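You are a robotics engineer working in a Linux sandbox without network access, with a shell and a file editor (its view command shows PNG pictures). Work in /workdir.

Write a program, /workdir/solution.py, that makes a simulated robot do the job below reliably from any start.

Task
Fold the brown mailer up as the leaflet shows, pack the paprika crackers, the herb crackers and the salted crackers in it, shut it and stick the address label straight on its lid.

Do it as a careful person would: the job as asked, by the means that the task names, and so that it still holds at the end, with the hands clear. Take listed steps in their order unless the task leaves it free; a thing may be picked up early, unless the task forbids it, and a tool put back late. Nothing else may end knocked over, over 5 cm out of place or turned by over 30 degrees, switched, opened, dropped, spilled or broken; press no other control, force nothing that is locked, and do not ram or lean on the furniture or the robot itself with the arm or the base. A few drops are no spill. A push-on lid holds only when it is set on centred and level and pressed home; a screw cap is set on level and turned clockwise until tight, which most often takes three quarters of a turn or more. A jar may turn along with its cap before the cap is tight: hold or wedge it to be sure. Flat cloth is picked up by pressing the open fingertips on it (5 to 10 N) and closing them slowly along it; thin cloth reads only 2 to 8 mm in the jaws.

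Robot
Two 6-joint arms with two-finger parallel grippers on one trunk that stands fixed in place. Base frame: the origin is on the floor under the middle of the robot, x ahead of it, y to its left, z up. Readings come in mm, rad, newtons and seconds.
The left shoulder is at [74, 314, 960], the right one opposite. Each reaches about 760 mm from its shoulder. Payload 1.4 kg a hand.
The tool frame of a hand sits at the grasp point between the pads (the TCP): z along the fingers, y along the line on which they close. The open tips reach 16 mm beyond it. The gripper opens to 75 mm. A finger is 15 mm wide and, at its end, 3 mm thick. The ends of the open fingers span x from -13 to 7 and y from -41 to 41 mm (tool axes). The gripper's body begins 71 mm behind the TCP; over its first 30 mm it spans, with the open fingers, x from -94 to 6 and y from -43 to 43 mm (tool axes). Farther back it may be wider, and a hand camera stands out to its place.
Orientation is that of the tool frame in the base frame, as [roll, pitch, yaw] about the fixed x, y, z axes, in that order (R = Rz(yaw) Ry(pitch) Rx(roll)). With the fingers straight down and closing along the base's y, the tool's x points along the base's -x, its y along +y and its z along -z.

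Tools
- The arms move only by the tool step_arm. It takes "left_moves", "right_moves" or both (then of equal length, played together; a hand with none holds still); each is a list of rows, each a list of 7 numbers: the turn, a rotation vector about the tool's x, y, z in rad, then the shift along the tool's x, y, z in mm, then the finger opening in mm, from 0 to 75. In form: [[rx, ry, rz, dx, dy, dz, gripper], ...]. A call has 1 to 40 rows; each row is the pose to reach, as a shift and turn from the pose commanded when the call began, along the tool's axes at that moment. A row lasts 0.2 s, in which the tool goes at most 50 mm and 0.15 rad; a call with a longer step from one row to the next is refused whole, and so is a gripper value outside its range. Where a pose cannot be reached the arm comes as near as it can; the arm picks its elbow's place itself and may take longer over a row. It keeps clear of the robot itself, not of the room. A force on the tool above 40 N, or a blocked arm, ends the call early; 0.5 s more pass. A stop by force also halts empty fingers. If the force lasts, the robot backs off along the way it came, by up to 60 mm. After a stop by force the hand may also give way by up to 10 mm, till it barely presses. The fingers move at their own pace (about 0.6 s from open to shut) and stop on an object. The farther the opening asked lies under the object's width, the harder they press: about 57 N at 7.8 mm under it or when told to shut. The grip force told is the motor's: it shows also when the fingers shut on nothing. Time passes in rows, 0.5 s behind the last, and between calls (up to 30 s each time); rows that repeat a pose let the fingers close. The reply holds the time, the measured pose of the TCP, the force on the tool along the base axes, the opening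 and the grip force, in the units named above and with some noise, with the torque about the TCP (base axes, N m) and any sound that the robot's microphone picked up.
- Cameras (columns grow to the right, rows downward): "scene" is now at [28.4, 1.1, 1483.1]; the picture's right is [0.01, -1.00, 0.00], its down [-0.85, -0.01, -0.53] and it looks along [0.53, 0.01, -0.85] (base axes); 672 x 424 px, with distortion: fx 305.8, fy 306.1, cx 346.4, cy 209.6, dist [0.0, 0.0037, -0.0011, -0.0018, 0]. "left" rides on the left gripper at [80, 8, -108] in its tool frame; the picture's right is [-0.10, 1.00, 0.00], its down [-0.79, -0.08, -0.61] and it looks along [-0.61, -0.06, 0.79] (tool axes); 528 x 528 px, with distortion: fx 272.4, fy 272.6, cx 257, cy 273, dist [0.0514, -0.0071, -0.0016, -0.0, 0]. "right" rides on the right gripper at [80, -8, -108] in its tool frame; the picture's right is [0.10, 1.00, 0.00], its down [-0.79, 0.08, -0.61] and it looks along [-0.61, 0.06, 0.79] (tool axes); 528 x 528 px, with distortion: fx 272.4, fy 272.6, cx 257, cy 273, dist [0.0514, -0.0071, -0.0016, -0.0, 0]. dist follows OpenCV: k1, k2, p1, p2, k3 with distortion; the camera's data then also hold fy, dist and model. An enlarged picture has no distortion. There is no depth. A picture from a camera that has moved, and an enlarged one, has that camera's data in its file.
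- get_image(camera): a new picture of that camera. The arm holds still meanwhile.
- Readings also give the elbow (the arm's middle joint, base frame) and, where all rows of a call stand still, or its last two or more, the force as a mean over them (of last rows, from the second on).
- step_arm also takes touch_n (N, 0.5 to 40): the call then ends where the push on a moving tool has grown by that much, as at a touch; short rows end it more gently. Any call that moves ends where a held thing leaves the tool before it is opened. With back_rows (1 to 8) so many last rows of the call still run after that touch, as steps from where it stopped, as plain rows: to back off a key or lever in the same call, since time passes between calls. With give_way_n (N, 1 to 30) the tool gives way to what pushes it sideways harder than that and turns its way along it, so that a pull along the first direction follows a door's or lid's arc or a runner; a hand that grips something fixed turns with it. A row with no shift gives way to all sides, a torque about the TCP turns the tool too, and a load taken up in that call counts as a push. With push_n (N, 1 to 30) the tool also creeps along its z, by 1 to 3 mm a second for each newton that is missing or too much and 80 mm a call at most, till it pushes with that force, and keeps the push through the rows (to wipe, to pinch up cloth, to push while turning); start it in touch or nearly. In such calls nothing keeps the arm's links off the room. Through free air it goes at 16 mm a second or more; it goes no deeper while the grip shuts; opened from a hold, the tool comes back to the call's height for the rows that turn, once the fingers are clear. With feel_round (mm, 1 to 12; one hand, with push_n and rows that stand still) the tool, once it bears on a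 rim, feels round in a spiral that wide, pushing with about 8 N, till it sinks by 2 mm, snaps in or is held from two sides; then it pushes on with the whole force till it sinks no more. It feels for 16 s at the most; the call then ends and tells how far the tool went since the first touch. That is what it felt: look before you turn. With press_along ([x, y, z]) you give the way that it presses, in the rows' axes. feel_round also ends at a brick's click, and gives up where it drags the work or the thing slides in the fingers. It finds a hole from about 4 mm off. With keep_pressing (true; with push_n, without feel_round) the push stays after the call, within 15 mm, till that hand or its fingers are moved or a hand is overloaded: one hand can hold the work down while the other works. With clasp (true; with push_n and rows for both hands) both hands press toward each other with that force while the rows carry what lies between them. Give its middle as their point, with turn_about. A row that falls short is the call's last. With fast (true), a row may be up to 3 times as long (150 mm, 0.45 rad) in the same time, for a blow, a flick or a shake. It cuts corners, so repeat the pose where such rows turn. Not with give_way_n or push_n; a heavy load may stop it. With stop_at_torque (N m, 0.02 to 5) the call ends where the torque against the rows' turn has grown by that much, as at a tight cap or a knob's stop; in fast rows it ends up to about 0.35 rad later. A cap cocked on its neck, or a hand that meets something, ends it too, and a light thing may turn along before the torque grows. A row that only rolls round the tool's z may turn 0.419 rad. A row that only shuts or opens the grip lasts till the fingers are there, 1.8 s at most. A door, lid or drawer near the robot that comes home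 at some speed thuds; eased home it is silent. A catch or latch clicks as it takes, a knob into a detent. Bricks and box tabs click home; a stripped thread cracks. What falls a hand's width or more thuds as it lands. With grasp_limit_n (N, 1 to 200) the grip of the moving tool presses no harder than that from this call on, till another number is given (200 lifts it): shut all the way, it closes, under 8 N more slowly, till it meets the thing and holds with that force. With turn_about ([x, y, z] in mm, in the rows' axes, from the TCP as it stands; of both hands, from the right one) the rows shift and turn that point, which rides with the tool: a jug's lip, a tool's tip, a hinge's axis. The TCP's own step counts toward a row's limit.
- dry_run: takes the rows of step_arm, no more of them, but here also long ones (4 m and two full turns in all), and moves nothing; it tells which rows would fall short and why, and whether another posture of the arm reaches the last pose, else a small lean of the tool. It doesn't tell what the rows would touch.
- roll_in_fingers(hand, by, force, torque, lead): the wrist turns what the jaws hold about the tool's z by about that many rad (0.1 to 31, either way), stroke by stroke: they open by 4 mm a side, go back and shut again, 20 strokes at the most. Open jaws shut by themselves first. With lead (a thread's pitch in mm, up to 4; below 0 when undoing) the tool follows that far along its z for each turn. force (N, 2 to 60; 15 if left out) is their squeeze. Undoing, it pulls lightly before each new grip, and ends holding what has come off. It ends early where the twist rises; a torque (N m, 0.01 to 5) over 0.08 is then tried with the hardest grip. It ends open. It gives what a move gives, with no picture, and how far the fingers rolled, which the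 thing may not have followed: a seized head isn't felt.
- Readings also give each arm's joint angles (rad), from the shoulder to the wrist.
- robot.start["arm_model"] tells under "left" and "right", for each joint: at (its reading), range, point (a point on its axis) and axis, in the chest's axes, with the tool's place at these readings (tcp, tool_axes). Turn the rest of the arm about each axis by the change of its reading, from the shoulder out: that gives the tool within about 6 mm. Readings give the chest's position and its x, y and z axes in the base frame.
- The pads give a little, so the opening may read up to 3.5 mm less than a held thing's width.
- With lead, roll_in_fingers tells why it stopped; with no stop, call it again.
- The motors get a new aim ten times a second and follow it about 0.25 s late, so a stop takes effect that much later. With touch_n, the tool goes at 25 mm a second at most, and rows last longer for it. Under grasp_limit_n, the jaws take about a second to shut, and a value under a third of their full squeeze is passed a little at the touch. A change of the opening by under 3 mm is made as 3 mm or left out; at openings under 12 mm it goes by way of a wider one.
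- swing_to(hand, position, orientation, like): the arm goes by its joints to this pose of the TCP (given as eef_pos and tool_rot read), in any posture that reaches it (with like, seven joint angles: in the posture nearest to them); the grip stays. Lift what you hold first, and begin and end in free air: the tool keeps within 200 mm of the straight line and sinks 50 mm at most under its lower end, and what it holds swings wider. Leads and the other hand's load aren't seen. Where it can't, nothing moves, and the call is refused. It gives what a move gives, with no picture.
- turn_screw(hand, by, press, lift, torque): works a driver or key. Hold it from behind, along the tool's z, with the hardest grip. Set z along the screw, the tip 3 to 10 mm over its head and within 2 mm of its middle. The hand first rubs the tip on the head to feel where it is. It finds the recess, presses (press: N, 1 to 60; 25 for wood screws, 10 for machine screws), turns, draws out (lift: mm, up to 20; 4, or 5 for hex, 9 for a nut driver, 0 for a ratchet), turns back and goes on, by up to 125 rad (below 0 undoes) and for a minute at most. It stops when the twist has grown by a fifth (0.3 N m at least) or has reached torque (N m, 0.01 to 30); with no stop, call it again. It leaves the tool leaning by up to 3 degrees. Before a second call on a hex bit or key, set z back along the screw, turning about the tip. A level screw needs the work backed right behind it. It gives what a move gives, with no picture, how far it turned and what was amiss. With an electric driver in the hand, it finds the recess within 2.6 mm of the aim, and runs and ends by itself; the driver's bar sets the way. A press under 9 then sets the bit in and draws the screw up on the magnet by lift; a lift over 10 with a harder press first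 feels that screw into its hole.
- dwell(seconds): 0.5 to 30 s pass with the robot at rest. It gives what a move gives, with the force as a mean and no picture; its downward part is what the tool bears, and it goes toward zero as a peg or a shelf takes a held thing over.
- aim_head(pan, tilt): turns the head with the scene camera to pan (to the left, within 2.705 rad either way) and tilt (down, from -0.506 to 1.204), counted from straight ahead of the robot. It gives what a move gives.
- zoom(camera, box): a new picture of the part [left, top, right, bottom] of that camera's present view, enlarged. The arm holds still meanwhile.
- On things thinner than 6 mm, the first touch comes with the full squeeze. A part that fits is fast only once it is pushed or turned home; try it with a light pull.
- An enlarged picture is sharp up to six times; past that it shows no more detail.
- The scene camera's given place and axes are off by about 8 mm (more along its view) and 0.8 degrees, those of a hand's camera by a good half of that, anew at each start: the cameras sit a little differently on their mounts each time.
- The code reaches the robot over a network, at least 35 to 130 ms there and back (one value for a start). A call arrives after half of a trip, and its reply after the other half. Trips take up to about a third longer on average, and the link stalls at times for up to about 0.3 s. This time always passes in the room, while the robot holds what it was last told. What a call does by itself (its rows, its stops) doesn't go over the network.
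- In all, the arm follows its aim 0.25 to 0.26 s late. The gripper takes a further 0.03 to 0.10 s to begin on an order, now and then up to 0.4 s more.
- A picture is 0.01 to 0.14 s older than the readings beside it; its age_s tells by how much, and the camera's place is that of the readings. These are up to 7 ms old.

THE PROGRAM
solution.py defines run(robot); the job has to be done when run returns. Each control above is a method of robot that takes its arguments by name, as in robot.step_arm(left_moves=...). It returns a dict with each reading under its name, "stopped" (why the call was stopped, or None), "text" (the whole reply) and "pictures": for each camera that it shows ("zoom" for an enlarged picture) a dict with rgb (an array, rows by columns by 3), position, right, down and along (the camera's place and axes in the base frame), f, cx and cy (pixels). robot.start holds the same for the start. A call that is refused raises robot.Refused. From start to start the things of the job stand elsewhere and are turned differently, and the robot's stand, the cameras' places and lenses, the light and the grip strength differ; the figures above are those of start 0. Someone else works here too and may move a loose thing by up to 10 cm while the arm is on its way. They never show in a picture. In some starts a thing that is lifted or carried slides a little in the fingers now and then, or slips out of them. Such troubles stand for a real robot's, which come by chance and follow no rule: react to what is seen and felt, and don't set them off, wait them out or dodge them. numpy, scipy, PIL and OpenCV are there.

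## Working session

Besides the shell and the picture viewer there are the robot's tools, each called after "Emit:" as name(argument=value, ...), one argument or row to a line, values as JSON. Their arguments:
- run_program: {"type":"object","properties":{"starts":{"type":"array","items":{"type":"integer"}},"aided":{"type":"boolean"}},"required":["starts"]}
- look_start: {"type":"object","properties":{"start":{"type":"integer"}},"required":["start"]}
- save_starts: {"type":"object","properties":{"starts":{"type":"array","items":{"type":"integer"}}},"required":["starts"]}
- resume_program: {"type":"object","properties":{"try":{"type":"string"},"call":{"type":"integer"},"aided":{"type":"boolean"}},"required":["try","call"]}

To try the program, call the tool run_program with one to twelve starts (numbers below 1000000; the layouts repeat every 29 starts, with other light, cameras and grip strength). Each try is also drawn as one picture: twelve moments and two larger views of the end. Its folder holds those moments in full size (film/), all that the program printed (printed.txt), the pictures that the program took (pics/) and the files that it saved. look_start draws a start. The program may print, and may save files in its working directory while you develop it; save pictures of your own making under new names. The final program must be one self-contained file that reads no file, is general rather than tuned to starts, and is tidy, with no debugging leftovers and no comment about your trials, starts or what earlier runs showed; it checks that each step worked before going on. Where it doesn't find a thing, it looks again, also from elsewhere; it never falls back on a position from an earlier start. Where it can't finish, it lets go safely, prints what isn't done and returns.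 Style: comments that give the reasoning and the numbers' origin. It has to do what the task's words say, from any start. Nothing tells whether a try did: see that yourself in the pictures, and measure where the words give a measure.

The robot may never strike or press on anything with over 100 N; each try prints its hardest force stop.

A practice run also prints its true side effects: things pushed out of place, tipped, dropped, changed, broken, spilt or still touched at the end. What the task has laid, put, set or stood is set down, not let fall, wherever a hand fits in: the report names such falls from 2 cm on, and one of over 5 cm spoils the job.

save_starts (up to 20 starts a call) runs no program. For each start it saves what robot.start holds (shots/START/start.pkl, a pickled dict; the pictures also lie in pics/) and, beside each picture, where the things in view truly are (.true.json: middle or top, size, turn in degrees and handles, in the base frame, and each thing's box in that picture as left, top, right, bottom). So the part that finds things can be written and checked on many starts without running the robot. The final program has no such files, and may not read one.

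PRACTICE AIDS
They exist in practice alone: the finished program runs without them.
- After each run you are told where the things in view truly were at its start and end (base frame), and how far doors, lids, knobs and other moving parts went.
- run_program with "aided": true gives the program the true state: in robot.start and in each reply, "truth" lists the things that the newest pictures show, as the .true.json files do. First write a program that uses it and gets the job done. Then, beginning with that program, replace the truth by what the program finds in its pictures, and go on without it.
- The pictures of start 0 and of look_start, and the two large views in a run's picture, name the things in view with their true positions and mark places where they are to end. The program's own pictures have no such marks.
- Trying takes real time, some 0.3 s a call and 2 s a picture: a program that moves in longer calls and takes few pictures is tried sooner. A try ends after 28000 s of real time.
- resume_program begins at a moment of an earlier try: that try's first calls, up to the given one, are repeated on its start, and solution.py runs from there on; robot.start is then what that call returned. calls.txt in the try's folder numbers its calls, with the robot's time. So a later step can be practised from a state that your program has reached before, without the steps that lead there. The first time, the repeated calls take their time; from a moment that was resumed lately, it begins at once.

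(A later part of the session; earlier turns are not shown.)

```bash
cd /workdir && cat m/g_walls.py m/h_sides.py
```

```text
# ------------------------------------------------------------------ grips

OVERHANG_AT = 45.0  # the table's edge lies this far in front of the base's middle when the blank is see-sawed
FRONT_HELD = 85.0  # short of upright, so that the front ears swing clear of the base


def wall_axes(end, angle):
    """Crease point, direction up the wall and inward normal of the front (-1) or the back (1) wall."""
    return (np.array([end * WALL_X, 0, CARD / 2]), np.array([end * cos(angle), 0, sin(angle)]),
            np.array([-end * sin(angle), 0, cos(angle)]))


def wall_grip(hand, end, angle, y=45, lean=30, height=30):
    """Over a wall's top edge, the hand leaning to its own side."""
    s = SIDE[hand]
    crease, up, inward = wall_axes(end, angle)
    return at(crease + s * y * Y + height * up, frame(-cos(lean) * up - s * sin(lean) * Y, s * inward), 0)


def lid_grip(hand, panel, angles, up, y, slant, off=0):
    """On the lid or one of its flaps, `up` from the lid's crease; the fingers slant from that direction to the side."""
    s = SIDE[hand]
    R, t = folded({'back': 90, **angles})[panel]
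    return at(R @ [LID_X + up, s * y, off] + t, frame(R @ [-cos(slant), -s * sin(slant), 0], -s * R[:, 2]), 0)


def approach(job, hand, way):
    """Come near the mailer. Unless a hand holds it, someone may have moved it meanwhile."""
    job.move(hand, way)
    if not any(job.holds.values()) and not job.stays_put():
        job.move(hand)
        job.look()
        job.move(hand, way)


def take(job, hand, way, panel, opening=36, back=50, limits=()):
    """Come along the fingers' line with open jaws and grip a panel."""
    approach(job, hand, drawn_back(way, back, opening))
    job.go({hand: [opened(way, opening)] + [way] * 3}, 15)
    job.expect_grip(hand, *limits)
    job.holds[hand] = panel


def let_go(job, hand, opening=30, back=50):
    way = job.aim(hand)
    job.go({hand: [way] + [opened(way, opening)] * 2 + [drawn_back(way, back, opening)]}, 20)
    job.holds[hand] = None


def bear(job, hand, newtons=10):
    """The mailer weighs 0.6 N; it only stays put while a hand bears down on it."""
    job.go({hand: pressing(None, newtons)})


def bring(job, work):
    """Carry the mailer, by the hand that holds it, to where some work goes best."""
    place = best_place(job, work)[0]
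    if np.abs(place - job.place).max() > 1:
        job.carry(next(hand for hand in SIDE if job.holds[hand]), place)


def bring_and(job, work):
    bring(job, work)
    work(job)


def take_front(job, hand):
    job.look('front')
    front = job.angles['front']
    tilt = np.clip(front, 82, 95)  # a hand in line with a wall that leans out would come too near the trunk
    take(job, hand, shifted(wall_grip(hand, -1, tilt), 45 * (cos(tilt) - cos(front)) * X), 'front', 44)
    job.go({hand: [wall_grip(hand, -1, FRONT_HELD)]}, 10)
    job.angles['front'] = FRONT_HELD


def hold_front(job, hand):
    """Have this hand hold the front wall, taking over from the other one if need be."""
    def take_over(job):
        let_go(job, other(hand))
        job.move(other(hand))
        take_front(job, hand)
    if 'front' not in job.holds.values():
        job.release()
        lack = {h: best_place(job, lambda job: take_front(job, h), job.place[None])[1] for h in SIDE}
        take_front(job, hand if lack[hand] < lack[other(hand)] + 100 else other(hand))
    if not job.holds[hand]:
        bring_and(job, take_over)


# ------------------------------------------------------------------ front and back walls

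def wing_grip(hand, back, droop, slant=75):
    """On a lid wing with the back wall at an angle; `droop` keeps the hand's body above the card's plane."""
    return lid_grip(hand, hand + ' wing', {'back': back, hand + ' wing': droop}, 56, 100, slant)


def push_out(job, hand):
    """No finger gets under flat card, so both hands push the blank by its side flaps till it overhangs the table."""
    def behind(x, z, force=(0, 0, 0)):
        return {h: [at([x, s * 188, z], rot(Y, -12) @ DOWN, 0, force)] for h, s in SIDE.items()}
    x = max(job.edge_x + OVERHANG_AT, 292)  # any nearer, and the trunk is in the way
    if job.place[0] < x + 8:
        return
    places = grid(x, job.place[1] + np.array([-0.2, 0, 0.2]) * (job.place[0] - x), np.arange(-12, 13, 4))
    place = best_place(job, lambda job: grip_blank(job, hand), places)[0]
    for h, ways in behind(70, 50).items():
        job.move(h, ways[0])
    if not job.stays_put():
        raise Trouble('the blank has been moved')
    job.go(behind(70, 12))
    job.go(behind(70, 1, -2 * Z), 3)
    job.go(behind(60, 1, (-1.5, 0, -2)), 4)
    job.place = place
    job.go(behind(60, 1, (-1.5, 0, -2)), 12)
    job.go(behind(68, 15))
    job.go(behind(75, 60))


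def grip_blank(job, hand):
    """One hand see-saws the overhang, which lifts the lid's end; the other grips a wing there."""
    helper, s = other(hand), SIDE[hand]
    point, axis = job.edge_line
    finger = at([-98, -s * 30, CARD], rot(Y, 22) @ rot(X, s * 15) @ rot(Z, s * 90) @ DOWN, 0)

    def seesaw(by):
        return at(turned(finger, rot(axis, -by), point).P, force=-1.2 * Z)
    grip = turned(wing_grip(hand, 0, 28), rot(axis, -22), point)
    job.move(hand, drawn_back(grip, 60, 60))
    job.move(helper, shifted(finger, 40 * Z))
    job.go({helper: [shifted(finger, 8 * Z)]}, 15)
    job.go({helper: [finger, seesaw(11), seesaw(21)]}, 5)
    job.go({hand: [opened(grip, 60)] + [grip] * 3}, 20)
    job.expect_grip(hand)
    job.holds[hand] = hand + ' wing'
    job.go({helper: [at(seesaw(15).P + 15 * Z), shifted(finger, 60 * Z)]}, 20)


def dangling(way, pitch):
    """With the blank's front edge on the table and its far end lifted."""
    return turned(way, rot(Y, -pitch), -114 * X)


def lid_fork(hand, back, droop, force=1.4, opening=24, up=66, y=70):
    """Open jaws round the lid's edge: they push it without fighting the crease's own path."""
    crease, along, inward = wall_axes(1, back)
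    P = crease + (LID_X - WALL_X + up) * along + SIDE[hand] * y * Y + (opening - CARD) / 2 * inward
    slant = 75 - 0.3 * max(0, back - 90)  # past upright, the wrist needs the fingers to point more downward
    return at(P, wing_grip(hand, back, droop, slant).R, opening, force * inward)


def crease_back(job, hand):
    """The helper presses the base down while the wing is raised, and the back wall's crease gives way."""
    helper, s = other(hand), SIDE[hand]
    finger = at([0, -s * 25, 3], rot(Y, -18) @ rot(X, s * 25) @ rot(Z, s * 90) @ DOWN, 0)
    job.go({hand: [dangling(wing_grip(hand, 0, 28), 15)]})
    job.move(helper, shifted(finger, 80 * Z))
    job.go({helper: [shifted(finger, 38 * Z)]}, 15)
    job.go({helper: [at(dangling(finger, pitch).P, force=-f * Z)
                     for pitch, f in ((12, 1), (8, 3), (4, 4), (0, 5), (0, 9), (0, 13))],
            hand: [loaded(dangling(wing_grip(hand, back, 28), pitch), f * wall_axes(1, back)[2], -0.08 * f * Y)
                   for pitch, back, f in ((15, 0, 0), (10, 10, 1), (5, 21, 1), (0, 33, 1))]}, 10)
    job.angles.update({'back': 24, 'lid': 8, hand + ' wing': 28})
    job.look()
    job.holds[hand] = None
    job.go({hand: [lid_fork(hand, 36, 22, y=88), lid_fork(hand, 38, 18)]}, 12)
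    job.go({hand: [lid_fork(hand, 60, 14), lid_fork(hand, 90, 8), lid_fork(hand, 65, 15, 0.5), lid_fork(hand, 42, 22, 0)]})
    job.angles.update({'back': 44, 'lid': 2, hand + ' wing': 8})
    job.go({helper: [job.aim(helper), shifted(finger, 20 * Z)]})


def overfold_back(job, hand):
    """The lid sweeps over the base, so the helper holds the side flap down instead."""
    helper, s = other(hand), SIDE[hand]
    flap = at([-12, -s * 197, 3], rot(X, s * 24) @ rot(Z, s * 78) @ DOWN, 64)
    job.move(helper, shifted(flap, 25 * Z))
    job.go({helper: [shifted(flap, 8 * Z)]})
    job.go({helper: pressing(flap.P, 15)}, 4)
    job.go({hand: [lid_fork(hand, *way, up=76) for way in ((65, 15, 0.7), (90, 5), (115, -3), (141, -8))]})
    job.go({hand: [lid_fork(hand, 115, -3, 0.7), lid_fork(hand, 90, 8, 0.3), lid_fork(hand, 61, 20, 0, 36, y=105)]})
    job.go({helper: [flap, shifted(flap, 50 * Z)], hand: [drawn_back(job.aim(hand), 55)]}, 20)
    job.angles.update({'back': 61, 'lid': 0})


def place_for_back(job, hand):
    return best_place(job, lambda job: (crease_back(job, hand), overfold_back(job, hand)))


def choose_lead(job):
    """The hand that raises the back wall: the far one has more room at the lid, unless something cramps its helper."""
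    return min(SIDE, key=lambda hand: place_for_back(job, hand)[1] + 3 * SIDE[hand] * job.place[1])


def raise_back(job, hand):
    job.release()
    job.park()
    job.look_afresh()
    if job.angles['back'] < 15:
        push_out(job, hand)
        job.look()
        if job.place[0] > max(job.edge_x + OVERHANG_AT, 292) + 15:
            raise Trouble('the blank does not overhang the table')
        grip_blank(job, hand)
        lifted = shifted(dangling(wing_grip(hand, 0, 28), 13), 28 * Z)  # or the table's edge catches in the blank's slits
        job.go({hand: [lifted]})
        job.carry(hand, place_for_back(job, hand)[0], lifted)
        job.expect_at(hand, 18)
        crease_back(job, hand)
    else:
        fork = lid_fork(hand, job.angles['back'], 22, 0, 44)
        fork = shifted(fork, -20 * wall_axes(1, job.angles['back'])[2])
        job.move(hand, drawn_back(fork, 90))
        job.go({hand: [fork]}, 20)
    overfold_back(job, hand)
    job.look('back')


def front_grip(hand, front, pitch=0):
    return turned(wall_grip(hand, -1, front, 60, 38), rot(Y, pitch), WALL_X * X)


def lift_front(job, hand):
    """Pushing the creased back wall down by its wing tips the base up, and the other hand can grip the front wall."""
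    helper, back = other(hand), job.angles['back']
    job.go({hand: [loaded(wing_grip(hand, *way), -Z) for way in ((back - 15, 25), (back - 41, 28))]})
    job.angles.update({'base': 35, 'back': back - 6, hand + ' wing': 28})
    job.look('base')
    # The hand stands at 20 degrees to the flat wall, as its wrist cannot turn further.
    take(job, helper, shifted(front_grip(helper, 20, job.angles['base']), -12 * wall_axes(-1, 56)[2]), 'front', 56, 60)
    let_go(job, hand, 24, 70)
    job.move(hand)
    job.go({helper: [loaded(front_grip(helper, *way), moment=0.2 * Y) for way in ((30, 30), (45, 20), (62, 10), (80, 0))]},
           20)
    job.angles.update({'base': 0, 'front': 80, 'back': back - 6, hand + ' wing': 12})


def overfold_front(job, hand):
    """Card takes its set over some seconds; folded this far, the wall stays at over 70 degrees."""
    ways = [loaded(front_grip(hand, front), -2.5 * Z, 0.2 * Y) for front in np.linspace(90, 130, 5)]
    job.go({hand: ways + ways[-1:] * 14})
    job.go({hand: [front_grip(hand, 105), wall_grip(hand, -1, FRONT_HELD, 60, 38)]})
    job.angles['front'] = FRONT_HELD


def raise_front(job, hand):
    if job.angles['front'] < 25:
        job.release()
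        take(job, hand, wing_grip(hand, job.angles['back'], 20), hand + ' wing', back=60)
        bring_and(job, lambda job: lift_front(job, hand))
    else:
        hold_front(job, other(hand))
    bring_and(job, lambda job: overfold_front(job, other(hand)))
    job.look('back')


# ------------------------------------------------------------------ ears and side walls

EAR_IN = 58.0  # an ear that rests this far in is swept the rest of the way by its side wall
FLAP_UP = 17.0  # under a side flap that rests this high, a finger gets without help


def push_ear(job, hand, ear):
    """A fingertip sweeps the ear to 155 degrees, from where it springs back to about 78."""
    s, x = SIDE[hand], 74.5 if 'back' in ear else -74.5
    flat = ['base', ear] + [f'{h} {part}' for h in SIDE for part in ('outer', 'top', 'inner')
                            if job.angles[h + ' outer'] < 10]

    def station(angle, behind=5, aside=(0, 0, 0)):
        angles = {**job.angles, ear: angle}
        R, t = folded(angles)[ear]
        P = np.maximum(R @ [x, s * 133, -behind] + t, [-np.inf, -np.inf, 15]) + aside
        return P, np.vstack([card_points(angles, flat), (COVER[ear] + 10 * Z) @ R.T + t])
    ways = route(job, hand, [station(0, 26, (0, s * 40, 40)), station(0, 24)]
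                 + [station(angle) for angle in (0, 25, 50, 75, 100, 120, 140, 155, 130, 100)]
                 + [station(85, 18), station(85, 18, (0, s * 30, 30))])
    job.move(hand, ways[0])
    job.go({hand: ways[1:10]}, 12)
    job.go({hand: ways[10:]}, 20)
    job.angles[ear] = 76


def fold_ears(job, hand):
    def typical_poses(job):
        for x, y, z, toward, tilt, spin in ((80, 173, 60, 80, 40, 10), (75, 133, 20, 80, 45, 10), (35, 70, 25, 135, 55, 25),
                                            (-70, 133, 20, 120, 55, -80), (-30, 65, 20, 85, 55, -90)):
            job.move(hand, at([x, s * y, z], leaning(s * toward, tilt, s * spin), 0))
    s, ears = SIDE[hand], (hand + ' back ear', hand + ' front ear')
    hold_front(job, other(hand))
    bring(job, typical_poses)
    bear(job, other(hand))
    for ear in ears:
        job.look(*ears)
        if job.angles[ear] < EAR_IN:
            push_ear(job, hand, ear)
    job.move(hand)
    job.look(*ears)


def flap_point(s, angle, behind=3):
    """Just outside a side flap that stands at this angle, 102 mm from its crease."""
    return np.array([0, s * (SIDE_Y + 102 * cos(angle) + behind * sin(angle)),
                     CARD / 2 + 102 * sin(angle) - behind * cos(angle)])


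def lift_flap(job, hand):
    """The holder rolls the mailer so that a fingertip gets under the side flap, which then creases it."""
    s, holder = SIDE[hand], other(hand)
    level, R = wall_grip(holder, -1, 78), rot(X, -s * 48) @ rot(Y, -15) @ DOWN
    job.go({holder: [level]})  # leaning out, the wall lifts its ear, which would else wedge the flap down
    job.angles['front'] = 78
    job.look()
    job.move(hand, at([0, s * 250, 80], R, 0))
    job.go({holder: [turned(level, rot(X, s * 11), -s * 110 * Y)]})
    job.go({hand: [at([0, s * y, z]) for y, z in ((242, 45), (232, 9), (198, 9))]}, 15)
    job.go({hand: [at(flap_point(s, angle, 5)) for angle in (15, 25, 35)],
            holder: [level, at(force=-3 * Z), at(force=-6 * Z)]}, 20)
    job.go({hand: [at(flap_point(s, angle, 5)) for angle in (45, 60, 75, 90, 98)]}, 15)
    job.go({hand: [at(flap_point(s, angle, 5)) for angle in (85, 70, 55, 42)] + [at([0, s * 220, 85])]}, 25)
    job.go({holder: [wall_grip(holder, -1, FRONT_HELD)]})
    job.angles.update({hand + ' outer': 38, 'front': FRONT_HELD})


def easier_side(job, sides, work, holder):
    """The side on which work(job, side) has more room; a handover of the front wall counts a little against it."""
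    def cost(side):
        def rehearsed(job):
            job.release()
            take_front(job, holder(side))
            work(job, side)
        return best_place(job, rehearsed)[1] + 40 * (job.holds[holder(side)] != 'front')
    return sides[0] if len(sides) == 1 else min(sides, key=cost)


def raise_flap(job):
    hand = easier_side(job, [hand for hand in SIDE if job.angles[hand + ' outer'] < FLAP_UP], lift_flap, other)
    hold_front(job, other(hand))
    bring_and(job, lambda job: lift_flap(job, hand))
    job.move(hand)
    job.look(hand + ' outer')


def straddle(s, P, tilt, opening, force=(0, 0, 0), lean=30):
    """Jaws across a side wall, the inner fingertip at P."""
    R = rot(X, -s * tilt) @ rot(Y, -lean) @ DOWN
    return at(P + R[:, 1] * s * opening / 2 - 5 * X, R, opening, force)


def inner_point(s, angle, x=0, up=45):
    """On the inner wall, as it rolls over the top of the upright outer one."""
    return np.array([x, s * (96 - up * sin(angle) + 3 * cos(angle)), 60 + up * cos(angle) + 3 * sin(angle)])


def inward_and_down(s, angle):
    return -2.5 * np.array([0, s * cos(angle), sin(angle)])


def stand_flap_up(job, hand):
    """Push the flap upright; the jaws open on the way, for the outer finger will back the wall."""
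    s = SIDE[hand]

    def push(angle, tilt, opening):
        return straddle(s, flap_point(s, angle), tilt, opening, lean=15 + min(angle, 90) / 6)
    job.move(hand, shifted(push(18, 42, 0), [0, s * 28, 45]))
    job.go({hand: [shifted(push(18, 42, 0), [0, s * 24, 14]), push(18, 42, 0)]}, 20)
    job.go({hand: [push(*stage) for stage in ((34, 42, 0), (50, 40, 0), (62, 35, 14), (70, 35, 28), (78, 35, 42),
                                              (86, 35, 56), (92, 35, 56))]}, 15)


def fold_top(job, hand):
    s = SIDE[hand]
    job.go({hand: [straddle(s, inner_point(s, angle), 35 - angle / 4, 56, inward_and_down(s, angle))
                   for angle in (15, 30, 45, 60, 75, 90, 100)]}, 10)


def fold_top_and_front(job, hand, curled=0):
    """While the inner finger folds the top, the outer one goes round to the front wall and keeps it upright:
    the ear of a leaning wall stands up into the fold and jams it. The top may be `curled` so far already."""
    s = SIDE[hand]

    def tips(angle, x, up, outer, aside, push=0):
        angle = max(angle, curled)
        inner = inner_point(s, angle, x, up)
        span = np.multiply(outer, [1, s, 1]) - inner
        across, toward = unit(span), np.array([0.55, -s * aside, -0.8])
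        opening = min(75, norm(span))
        return at(inner + across * opening / 2, frame(toward - across * (across @ toward), s * across), opening,
                  inward_and_down(s, angle) * min(1, angle / 30) + push * X)
    job.go({hand: [tips(*stage) for stage in ((6, -25, 38, (-62, 132, 68), 0.5), (14, -30, 34, (-86, 104, 62), 0.4),
                                              (26, -26, 32, (-86, 80, 52), 0.25))]}, 12)
    job.go({hand: [tips(*stage, 0.25, 0.7) for stage in ((34, -16, 32, (-70, 78, 47)), (40, -8, 32, (-56, 78, 47)))]}, 6)
    job.go({hand: [tips(angle, -8, up, (-56, 76, 45), 0.2, 0.7)
                   for angle, up in ((52, 33), (65, 35), (78, 37), (90, 39), (100, 40), (100, 40))]}, 8)
    job.go({hand: [tips(100, x, 43, outer, 0.15) for x, outer in (
        (-12, (-72, 84, 42)), (-18, (-70, 108, 42)), (-15, (-36, 121, 42)), (-5, (-5, 110, 45)))]}, 12)


def curl_flap_up(job, hand):
    """A side that has sprung open again stays curled: the outer finger pushes it up, the inner one comes down on top."""
    s = SIDE[hand]

    def push(y, z, tilt, opening, inward, down=0):
        inner = np.array([0, s * (y - opening * cos(tilt)), z + opening * sin(tilt)])
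        return straddle(s, inner, tilt, opening, (0, -s * inward, -down))
    job.move(hand, drawn_back(push(150, 40, 45, 62, 0), 45))
    job.go({hand: [push(*stage) for stage in (
        (150, 40, 45, 62, 0), (132, 36, 44, 62, 1), (116, 41, 40, 60, 2), (103, 45, 32, 56, 2.5),
        (100, 45, 20, 54, 2), (100, 45, 10, 52, 1, 2))]}, 10)


def fold_inner_down(job, hand):
    """The inner finger takes the inner wall down while the outer one holds the outer wall against it.
    The jaws get low before they narrow: squeezed higher up, the wall's edge wedges on the base."""
    s = SIDE[hand]
    job.go({hand: [straddle(s, np.array([0, s * y, z]), tilt, (outside - y) / cos(tilt), -newtons * Z)
                   for y, z, tilt, outside, newtons in (
                       (54, 46, 8, 106, 2), (59, 36, 5, 104, 2), (64, 26, 2, 103, 2), (68, 19, 0, 103, 2.5),
                       (70, 16, 0, 103, 3), (74, 16, 0, 102, 3), (78, 16, 0, 102, 2.5))]}, 5)


def seat(job, hand):
    """Squeeze the double wall flat, then drag the inner wall down by friction till its tabs click into the base."""
    s = SIDE[hand]

    def pinch(z, opening, newtons=0):
        return at([-5, s * 94, z], None, opening, -newtons * Z)
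    for newtons in (16, 19, 19):  # from 20 N on the arm counts as blocked
        job.go({hand: [pinch(15, 0)] * 5 + [pinch(17, 7)] * 4})
        job.expect_grip(hand, 5, 24)
        if job.width(hand) > 14:  # wedged; a lower grip frees it
            job.go({hand: [pinch(15, 32)] * 2 + [pinch(12, 32, 4)] * 3 + [pinch(12, 24, 3)]})
            continue
        job.go({hand: [pinch(13, 7, 12)] * 3 + [pinch(10, 7, newtons)] * 4}, 3)
        if job.hears_click():
            break
        job.go({hand: [pinch(14, 7)] * 2 + [pinch(20, 15)] * 2})
    else:
        raise Trouble(f'the tabs of the {hand} side do not click')
    job.go({hand: [pinch(14, 7)] * 2 + [pinch(14, 14)] * 2 + [pinch(14, 36)] * 2 + [pinch(85, 36)]})
    job.angles.update({hand + ' ' + part: 90 for part in ('outer', 'top', 'inner', 'front ear', 'back ear')},
                      front=88, back=88)
    job.rolled.add(hand)
    # The wall's top still slopes; pressing on it sends the tabs right home.
    top = np.array([-10, s * 93, 59])
    job.go({hand: [at(top + 21 * Z, rot(Y, -15) @ rot(Z, s * 45) @ DOWN, 0), at(top + 9 * Z)]})
    job.go({hand: pressing(top, 16) + [at(force=-16 * Z)]}, 3)
    job.go({hand: [at(top + 3 * Z)] * 2 + [at(top + 40 * Z)]}, 15)


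def push_wing_back(job, hand):
    """The wing by which the blank was lifted stands forward, in the side flap's way, till it is bent back."""
    s = SIDE[hand]
    job.move(hand, straddle(s, np.array([20, s * 130, 122]), 42, 0))
    job.go({hand: [at([38, s * 126, 118]), at([70, s * 124, 118], force=X), at(force=X), at([25, s * 132, 122])]}, 10)
    job.angles[hand + ' wing'] = 2


def roll_over(job, hand):
    if hand == job.lead:
        push_wing_back(job, hand)
    if job.angles[hand + ' top'] + job.angles[hand + ' inner'] > 50:
        curl_flap_up(job, hand)
        if not job.rolled:
            fold_top_and_front(job, hand, 95)
    else:
        stand_flap_up(job, hand)
        (fold_top if job.rolled else fold_top_and_front)(job, hand)
    job.hears_click()
    job.angles.update({hand + ' outer': 50, hand + ' top': 38, hand + ' inner': 63})  # as it springs open if let go
    fold_inner_down(job, hand)
    seat(job, hand)


def pull_lid_upright(job, hand):
    """Take the lid from its side; by it the hand holds the back wall up and the base down."""
    def grip(back, opening=0, force=(0, 0, 0)):
        R = wall_grip(hand, -1, 180 - np.clip(back, 78, 86), lean=50).R  # leaning back keeps the lid off the other hand
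        return at(wall_grip(hand, 1, back, 72, height=120).P, R, opening, force)
    job.move(hand, drawn_back(grip(job.angles['back'], 70), 90))
    job.go({hand: [grip(job.angles['back'], 70), grip(72, 36)] + [grip(78)] * 3}, 15)
    job.expect_grip(hand)
    job.holds[hand] = 'lid'
    job.go({hand: [grip(back, 0, (-0.8, 0, -newtons)) for back, newtons in ((84, 2), (89, 4), (93, 6), (93, 9))]}, 8)
    job.angles['back'] = 89


def take_side(job, hand):
    take(job, hand, at([-8, SIDE[hand] * 95, 28], rot(Y, -25) @ DOWN, 0), 'side', 40, 60, (6.5, 13))


def roll_first(job, hand):
    bear(job, hand)
    job.look('back')
    pull_lid_upright(job, other(hand))
    let_go(job, hand)
    job.angles['front'] = 74
    roll_over(job, hand)


def roll_second(job, hand):
    bear(job, other(hand))
    job.look()
    roll_over(job, hand)


def roll_side(job):
    """The ears only stay in the fold while both walls stand upright. Once one side is rolled, it keeps them so;
    before that, the other hand has to hold the back wall."""
    if not job.rolled:
        hand = easier_side(job, list(SIDE), roll_first, lambda side: side)
        hold_front(job, hand)
        return bring_and(job, lambda job: roll_first(job, hand))
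    helper, = job.rolled
    hand = other(helper)
    if job.holds[helper] != 'side':
        job.look()
        take_side(job, helper)
    if job.holds[hand]:
        let_go(job, hand, 40, 80)
        job.move(hand)
    bring_and(job, lambda job: roll_second(job, hand))
```

```bash
cd /workdir && cat m/i_pack.py
```

```text
# ------------------------------------------------------------------ packing

# The boxes lie side by side, clear of the walls where the lid's wings and tuck flap go in.
# The middle one goes first, since the fingers need a free side to open in.
SLOTS = (0, -49, 49)
PACKER = 'left'  # the tray stands on the left
BOX_WIDTH = 37, 46  # what the jaws read on a box


def box_grip(P, R):
    """For a box with the middle of its underside at P: the hand leans back, away from the upright lid."""
    return at(P + R @ [5, 0, 7], R @ rot(Y, -35) @ DOWN, 62)


def slot_grip(y):
    """At the sides the hand rolls inward a little, so that its outer finger clears the wall."""
    return opened(box_grip(np.array([4, y, CARD + 2.5 * abs(np.sign(y))]), rot(X, 7 * np.sign(y))), 0)


def set_in(job, y):
    grip = slot_grip(y)
    approach(job, PACKER, shifted(grip, [-25, 0, 100]))
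    job.expect_grip(PACKER, *BOX_WIDTH)
    job.go({PACKER: [shifted(grip, [-20, 0, 70]), shifted(grip, 15 * Z)]}, 20)
    job.go({PACKER: [grip, at(force=-Z)]}, 5)
    # The left wing will lean in by 14 degrees, so the open jaws nudge the left box out of its way.
    P = grip.P - 9 * Y * (y > 0)
    job.go({PACKER: [at(opening=47)] * 3 + [at(P)] * 2 + [at(P + [-15, 0, 60]), at(P + [-40, 0, 95])]}, 20)


def best_grip(job, box):
    """The better of the two ways round to grip a box (x, y, height of its underside, turn); None if neither does."""
    P, best = job.axes.T @ (box[:3] - job.origin), (None, 8)
    for turn in (0, 180):
        grip = box_grip(P, rot(Z, box[3] + turn - job.place[2]))
        q, room = job.arms[PACKER].solve(job.origin + (grip.P + [[0, 0, 0], [0, 0, 55]]) @ job.axes.T, job.axes @ grip.R)
        card_gap = hand_gap(grip.P + [[0, 0, 0], [0, 0, 55]], grip.R, 62, card_points(job.angles, ['base'])).min()
        score = min(150 * room.min(), 25, card_gap, job.arms[PACKER].trunk_gap(q[0], 62, NO_LOAD) - 5) - grip.R[0, 0]
        best = max(best, (grip, score), key=lambda pair: pair[1])
    return best[0]


def pull_closer(job, box):
    """A box beyond the grip's reach is raked toward the robot; leaning forward, the arm reaches further."""
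    R = rot(Z, (box[3] + 135) % 90 - 45 - job.place[2])
    depth = CRACKERS[0] if abs(cos(box[3])) > 0.7 else CRACKERS[1]
    P = job.axes.T @ (box[:3] - job.origin) + R @ [depth / 2 + 14, 0, 8]
    rake = at(P, R @ rot(Y, -42) @ DOWN, 32)
    job.move(PACKER, shifted(rake, [-15, 0, 45]))
    job.go({PACKER: [shifted(rake, 16 * Z), rake]}, 8)
    end = shifted(rake, -R[:, 0] * np.clip(box[0] - 535, 40, 130))
    job.go({PACKER: [end, shifted(end, [12, 0, 8]), shifted(end, [12, 0, 60])]}, 12)


def pick_box(job):
    """Take up the next box; one that is out of reach waits till those in front of it are gone."""
    job.overview()
    job.locate_tray()
    boxes = {name: job.find_box(name) for name in BOXES if name not in job.packed}
    boxes = {name: box for name, box in boxes.items() if box is not None}
    if not boxes:
        raise Trouble('the remaining crackers are not to be seen')
    grips = {name: best_grip(job, box) for name, box in boxes.items()}
    name = next((name for name in grips if grips[name]), None)
    if name is None:
        return pull_closer(job, min(boxes.values(), key=lambda box: box[0]))
    box, grip, arm = boxes[name], grips[name], job.arms[PACKER]
    for _ in range(3):
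        job.move(PACKER, shifted(grip, 55 * Z))
        seen = job.find_box_below(name, box)
        grip = best_grip(job, seen)
        if not grip:
            raise Trouble(f'the {name} crackers have got out of reach')
        box, moved = seen, norm(seen[:2] - box[:2])
        if moved < 15:
            break
    job.go({PACKER: [shifted(grip, 25 * Z), grip]}, 15)
    job.go({PACKER: [opened(grip, 0)] * 2}, grasp_limit_n=12)  # holds 25 g well and does not dent the box
    job.expect_grip(PACKER, *BOX_WIDTH)
    arm.burden = Burden(name, 45, arm.row.q)
    job.go({PACKER: [at(grip.P + 60 * Z)]}, 20)


def packing_poses(job):
    job.release()
    job.tray_room = 100  # the hand leans 70 mm over the tray's side to pick a box that lies crosswise
    for y in SLOTS:
        set_in(job, y)
    job.release()
    hold_lid(job, CLOSER)


def pack_one(job):
    arm = job.arms[PACKER]
    if any(job.holds.values()):
        bring(job, packing_poses)
        job.release()
    if not arm.burden:
        job.park()
        job.look()
        pick_box(job)
    if arm.burden:
        slot = next(y for y in SLOTS if y not in job.packed.values())
        set_in(job, slot)
        job.packed[arm.burden.name], arm.burden = slot, None
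        job.park()
        job.check_packed()


# ------------------------------------------------------------------ the lid

HINGE = np.array([WALL_X, 0, CARD / 2 + LID_X - WALL_X])  # of the lid, once the back wall stands
LID_TOP = HINGE[2] + CARD / 2
WING_GRIP = 62, 110, 64  # up, y and slant for lid_grip
WING_CREASED = 28.0  # a wing that rests this far forward can be pushed the rest of the way


def twist_flap(job, hand, flap, grip, furthest, force=(0, 0, 0)):
    """Grip a flap of the upright lid (at up, y and slant, as for lid_grip) and turn it about its crease."""
    def way(angle):
        return lid_grip(hand, flap, {flap: angle}, *grip)
    take(job, hand, way(job.angles[flap]), flap, 34, 55)
    job.go({hand: [loaded(way(angle), force) for angle in np.linspace(job.angles[flap], furthest, 7)[1:]]}, turn=0.13)
    job.go({hand: [way(furthest * share) for share in (0.85, 0.7, 0.56)]}, turn=0.13)
    let_go(job, hand, 24, 45)
    job.angles[flap] = furthest / 2


def hold_lid(job, hand):
    job.look('lid', hand + ' wing')
    if job.angles[hand + ' wing'] < WING_CREASED:
        take(job, hand, lid_grip(hand, 'lid', job.angles, 60, 72, 65), 'lid', 36, 80)
        job.go({hand: [lid_grip(hand, 'lid', {}, 60, 72, 65)]})
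    else:  # on a second try the wing is in the way of that grip, so it is gripped along with the lid
        take_front(job, other(hand))
        bear(job, other(hand))
        fold_wing(job, hand, job.angles['lid'])
        job.go({hand: [lid_pinch(hand, 60)]})
        let_go(job, other(hand))
        job.move(other(hand))
    job.angles['lid'] = 0


def lid_pinch(hand, y, opening=0, push=0, lid=0):
    """Jaws round the lid from its side, the rear finger close behind it. The closer grips high enough for its
    camera to pass over the feeder, the other hand low enough to stay clear of the folding tuck flap."""
    up, y, slant = (62, y + 6, 65) if hand == CLOSER else (50, y, 74)
    way = lid_grip(hand, 'lid', {'lid': lid}, up, y, slant, max(0, opening / 2 - 8.5))
    return at(way.P, way.R, opening, -SIDE[hand] * push * Y)


def fold_wing(job, hand, lid=0):
    """A wing has to rest beyond square to pass inside the side wall, so it is creased and then squeezed flat on the lid."""
    wing, pinch = hand + ' wing', partial(lid_pinch, hand, lid=lid)
    if job.angles[wing] < WING_CREASED:
        twist_flap(job, hand, wing, WING_GRIP, 93, -1.5 * Z)
        job.go({hand: [drawn_back(lid_grip(hand, wing, {wing: 25}, *WING_GRIP), 60, 30), pinch(145, 36)]}, 20, 0.13)
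    else:
        job.move(hand, pinch(150, 36))
    job.look()
    job.go({hand: [pinch(140, 36), pinch(112, 36, 1), pinch(85, 36, 3.5), pinch(60, 36, 3)]}, 12)
    job.go({hand: [pinch(60, 18, 1)] * 2 + [pinch(60)] * 3})
    job.expect_grip(hand, 5, 14)
    job.angles[wing], job.holds[hand] = 172, 'lid and wing'


def lid_axes(slope, tuck):
    """For a lid that slopes up toward the robot: its far crease, the lid's and the tuck flap's direction and outer normal."""
    along, out = np.array([-cos(slope), 0, sin(slope)]), np.array([sin(slope), 0, cos(slope)])
    return (HINGE + (TUCK_X - LID_X) * along, along, out,
            along * cos(tuck) - out * sin(tuck), along * sin(tuck) + out * cos(tuck))


def across_lid(hand, tilt):
    """Jaws that close along x, tilted toward the robot; leaning aside makes room for the other hand."""
    return rot(Y, -tilt) @ rot(X, -SIDE[hand] * 15) @ rot(Z, -SIDE[hand] * 90) @ DOWN


def knee(hand, slope, tuck, on_lid, on_flap, force=(0, 0, 0)):
    """Astride the tuck flap's crease: one fingertip on the lid, one on the flap, so far from the crease."""
    crease, along, out, flap, flap_out = lid_axes(slope, tuck)
    rear, fore = crease - on_lid * along + CARD / 2 * out, crease + on_flap * flap + CARD / 2 * flap_out
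    span = rear - fore
    tilt = max(6, np.degrees(np.arctan2(span[2], span[0])))
    return at(fore + norm(span) / 2 * rot(Y, -tilt) @ X + SIDE[hand] * 12 * Y, across_lid(hand, tilt), norm(span), force)


def fold_tuck(job, hand):
    """The holder lowers the lid; the other hand then bends the tuck flap well past square."""
    holder = other(hand)

    def held(way, newtons, pushed=at(Z)):
        force = -newtons * Z - pushed.load[:3] * [0.5, 0, 0.5]
        moment = np.cross(way.P - HINGE, force) + np.cross(pushed.P - HINGE, pushed.load[:3])
        return loaded(way, force, -(0.14 + moment[1] / 1000) * Y)  # 0.14 N m keeps the lid's own crease bent
    job.go({holder: [held(lid_pinch(holder, 60, lid=lid), 6) for lid in np.linspace(5, 53, 6)]})
    job.angles['lid'] = 53
    job.look('lid', 'tuck')
    slope, tuck, grip = 90 - job.angles['lid'], job.angles['tuck'], job.aim(holder)
    job.move(hand, drawn_back(knee(hand, slope, tuck, 24, 38), 45))
    job.go({hand: [drawn_back(knee(hand, slope, tuck, 24, 38), 4)]}, 15)
    ways = []
    for angle, on_lid, on_flap, lid_push, flap_push in (
            (tuck, 24, 38, 1, 0), (tuck + 8, 24, 38, 1.5, 2), (55, 24, 38, 1.5, 3), (65, 24, 38, 1.5, 3.5), (75, 24, 38, 1.5, 3.5),
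            (85, 26, 38, 1.5, 3), (95, 28, 37, 2, 2.5), (105, 30, 35, 2, 2), (120, 34, 34, 3, 2)):
        _, _, out, _, flap_out = lid_axes(slope, angle)
        ways.append(knee(hand, slope, max(angle, tuck), on_lid, on_flap, -lid_push * out - flap_push * flap_out))
    job.go({hand: ways, holder: [held(grip, 8, way) for way in ways]}, 6)
    job.go({hand: [drawn_back(ways[-1], 60, 60)], holder: [held(grip, 4)]}, 15)
    job.angles['tuck'] = 53
    job.move(hand)
    drop_lid(job, holder)


def drop_lid(job, hand):
    """Let go near where the lid comes to rest, or it and its wing would clamp the open jaws."""
    grip = lid_pinch(hand, 60, lid=20)
    job.go({hand: [lid_pinch(hand, 60, lid=(job.angles['lid'] + 23) / 2), grip]})
    job.go({hand: [opened(shifted(grip, -12 * X), 36)] * 3 + [drawn_back(shifted(grip, -12 * X), 90, 36)]}, 15)
    job.holds[hand] = None
    job.angles.update({'lid': 25, hand + ' wing': 103})


def leave_lid(job, hand):
    job.go({hand: [lid_pinch(hand, 60, 24)] * 2 + [lid_pinch(hand, 90, 30), lid_pinch(hand, 150, 30)]}, 20)
    job.holds[hand], job.angles[hand + ' wing'] = None, 103


def fold_lid_flaps(job, closer):
    """The closer holds the lid at first; the hands then take turns, each holding while it squeezes its wing."""
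    second = other(closer)
    bear(job, closer, 5)
    job.look('tuck', 'left wing', 'right wing')
    if job.angles['tuck'] < 28:
        twist_flap(job, second, 'tuck', (TUCK_X - LID_X + 30, 42, 42), 74)
    fold_wing(job, second)
    bear(job, second, 6)
    if job.holds[closer] == 'lid':
        let_go(job, closer, 30, 75)
        job.look(closer + ' wing')
        fold_wing(job, closer)
    leave_lid(job, closer)
    fold_tuck(job, closer)


def prepare_lid(job):
    job.release()
    job.go({PACKER: [at(opening=30)]}, grasp_limit_n=200)
    hold_lid(job, CLOSER)
    bring(job, lambda job: (fold_lid_flaps(job, CLOSER), close_lid(job, CLOSER), job.park(), stick_label(job)))
    fold_lid_flaps(job, CLOSER)
    job.park()
    job.look('lid', 'tuck')


def close_lid(job, hand):
    """Pushing the tuck flap toward the lid's hinge folds it without lowering the lid; so it gets behind the front wall."""
    helper, s = other(hand), SIDE[hand]
    slope, tuck = 90 - job.angles['lid'], job.angles['tuck']

    def push(slope, tuck, on_lid, on_flap, ahead, down):
        return knee(hand, slope, tuck, on_lid, on_flap, (ahead, 0, -down))

    def backstop(gap, newtons=0):
        return at([WALL_X + 7.5 + gap, s * 12, 42], rot(Y, -8) @ rot(X, s * 58) @ rot(Z, s * 90) @ DOWN, 0, -newtons * X)

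    def press(slope, tilt, on_lid, opening, newtons, gap=0):
        crease, along, out, _, _ = lid_axes(slope, 0)
        P = crease - on_lid * along + (CARD / 2 + gap) * out - opening / 2 * rot(Y, -tilt) @ X + s * 12 * Y
        return at(P, across_lid(hand, tilt), opening, -newtons * out)
    approach(job, hand, drawn_back(push(slope, tuck, 24, 40, 0, 0), 40))
    job.go({hand: [drawn_back(push(slope, tuck, 24, 40, 0, 0), 4)]}, 20)
    job.go({hand: [push(slope, tuck, 24, 40, 0, 1), push(slope / 2 + 19, tuck + 8, 24, 40, 0, 2),
                   push(38, tuck + 12, 24, 40, 0, 2)]}, 8)
    job.angles.update(lid=54, tuck=tuck + 10)
    job.move(helper, backstop(25))
    job.go({helper: [backstop(2)]}, 10)
    stages = ((37, 80, 25, 39, 1, 2), (36, 92, 27, 38, 2.5, 2), (35, 102, 30, 37, 3.5, 1.5), (35, 110, 32, 36, 4.5, 1.5),
              (29, 110, 32, 34, 4.5, 2), (24, 110, 32, 30, 4.5, 2), (19, 108, 30, 25, 4, 2.5))
    job.go({hand: [push(*stage) for stage in stages], helper: [backstop(0, stage[4]) for stage in stages]}, 5)
    job.go({hand: [push(19, 108, 30, 25, 0, 2.5), press(19, 25, 28, 55, 3), press(10, 22, 25, 75, 4), press(0, 22, 22, 75, 6),
                   press(0, 22, 22, 75, 9)], helper: [backstop(0)] * 2 + [backstop(15)]}, 6)
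    job.go({hand: [press(0, 22, 22, 75, 0), press(0, 22, 22, 75, 0, 70)]}, 12)
    job.angles.update(lid=90, tuck=89)


def dab(job, hand, points, newtons):
    """Press a fingertip on each of these points of the lid."""
    approach(job, hand, at(points[0] + 25 * Z, rot(X, -SIDE[hand] * 20) @ rot(Y, -10) @ DOWN, 0))
    for P in points:
        job.go({hand: [at(P + 12 * Z), at(P + 4 * Z)] + pressing(P, newtons) + [at(P), at(P + 12 * Z)]}, 12)


def shut(job):
    job.release()
    if job.angles['lid'] < 75:
        close_lid(job, CLOSER)
    else:  # the tuck flap is in, but not right down
        dab(job, CLOSER, [np.array([-35, y, LID_TOP]) for y in (-50, 0, 50)], 12)
    job.park()
    job.look('lid')


# ------------------------------------------------------------------ the label

CLOSER = LABELLER = 'right'  # the feeder stands on the right
LABEL_SPOT = np.array([2, -20, LID_TOP])  # as on the leaflet, beside the print on the lid
BITE = 25.0  # the fingertips grip this far in front of the label's middle, on the part that overhangs the feeder
LABEL_TILT = 30.0  # of the fingers, as the label is laid on; it keeps the hand above the front wall


def label_grip(middle, axes, tilt):
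    """Jaws above and below the label; with the camera on the right, the wrist stays clear of its limit."""
    return at(middle - BITE * axes[:, 0], axes @ rot(Y, tilt) @ frame(X, -Z), 0)


def peel_label(job):
    hand, arm = LABELLER, job.arms[LABELLER]
    for _ in range(3):
        place = job.find_label()
        middle = job.axes.T @ [*(place - job.place)[:2], FEEDER[2]]
        grips = [label_grip(middle, rot(Z, place[2] - job.place[2]), tilt) for tilt in (30, 40, 50, 60)]
        # A flat grip bends the label least, but near the shoulder only a steep one can be reached.
        grip = max(grips, key=lambda way: min(0.15, arm.solve(job.origin + job.axes @ drawn_back(way, 45).P,
                                                              job.axes @ way.R)[1]))
        job.move(hand, drawn_back(grip, 45, 44))
        if norm(job.find_label()[:2] - place[:2]) < 3:
            break
    job.go({hand: [opened(grip, 44)] + [grip] * 3}, 10)
    arm.burden = Burden('label', 70, arm.row.q)
    job.go({hand: [shifted(grip, [-3, 0, 12]), shifted(grip, [-5, 0, 30])]}, 5)
    job.go({hand: [shifted(grip, [-5, 0, 90])]}, 15)


def stick_label(job):
    """The label's far end touches first; the other hand holds it down while the sticky jaws come away."""
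    hand, helper = LABELLER, other(LABELLER)
    grip = label_grip(LABEL_SPOT, np.eye(3), LABEL_TILT)
    finger = at(LABEL_SPOT + [21, 14, 0], rot(X, -50) @ rot(Y, -5) @ rot(Z, -90) @ DOWN, 0)
    approach(job, hand, shifted(grip, [5, 0, 75]))
    job.go({hand: [shifted(grip, [8, 0, 48])]}, 8)
    slip = job.label_in_jaws(hand)
    if slip is not None and (np.abs(slip) > (6, 6, 3)).any():  # less than that is the measurement's own error
        grip = turned(shifted(grip, -slip * [1, 1, 0]), rot(rot(Y, LABEL_TILT) @ Z, -slip[2]), LABEL_SPOT)
        job.go({hand: [shifted(grip, [8, 0, 48])] * 2}, 8)
    job.go({hand: [shifted(grip, [8, 0, 36])]}, 8)
    job.go({hand: [shifted(grip, [4, 0, 20]), shifted(grip, [1, 0, 6])]}, 4)
    job.move(helper, shifted(finger, [0, 20, 50]))
    job.go({helper: [shifted(finger, 10 * Z)]}, 15)
    job.go({helper: pressing(finger.P, 9)}, 3)
    job.arms[hand].burden = None
    job.go({hand: [at(opening=8)] * 2 + [at(grip.P + [-10, 0, 8]), at(grip.P + [-35, 0, 12])]}, 4)
    job.go({hand: [at(grip.P + [-42, -20, 55])], helper: [finger, shifted(finger, 12 * Z)]}, 15)
    job.move(hand)


def put_label_on(job):
    if not job.arms[LABELLER].burden:
        job.park()
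        job.look()
        if job.find_label_on_lid() is None:
            peel_label(job)
    if job.arms[LABELLER].burden:
        stick_label(job)
    dab(job, other(LABELLER), [LABEL_SPOT + x * X for x in (32, 16, 0, -16, -32)], 7)  # from the end that sticks already
    job.park()
    job.look()
    place = job.find_label_on_lid()
    if place is None:
        raise Trouble('the label is not on the lid')
    job.labelled = True
    print(f'The label lies {abs(place[2] - job.place[2]):.1f} degrees from straight.')
```

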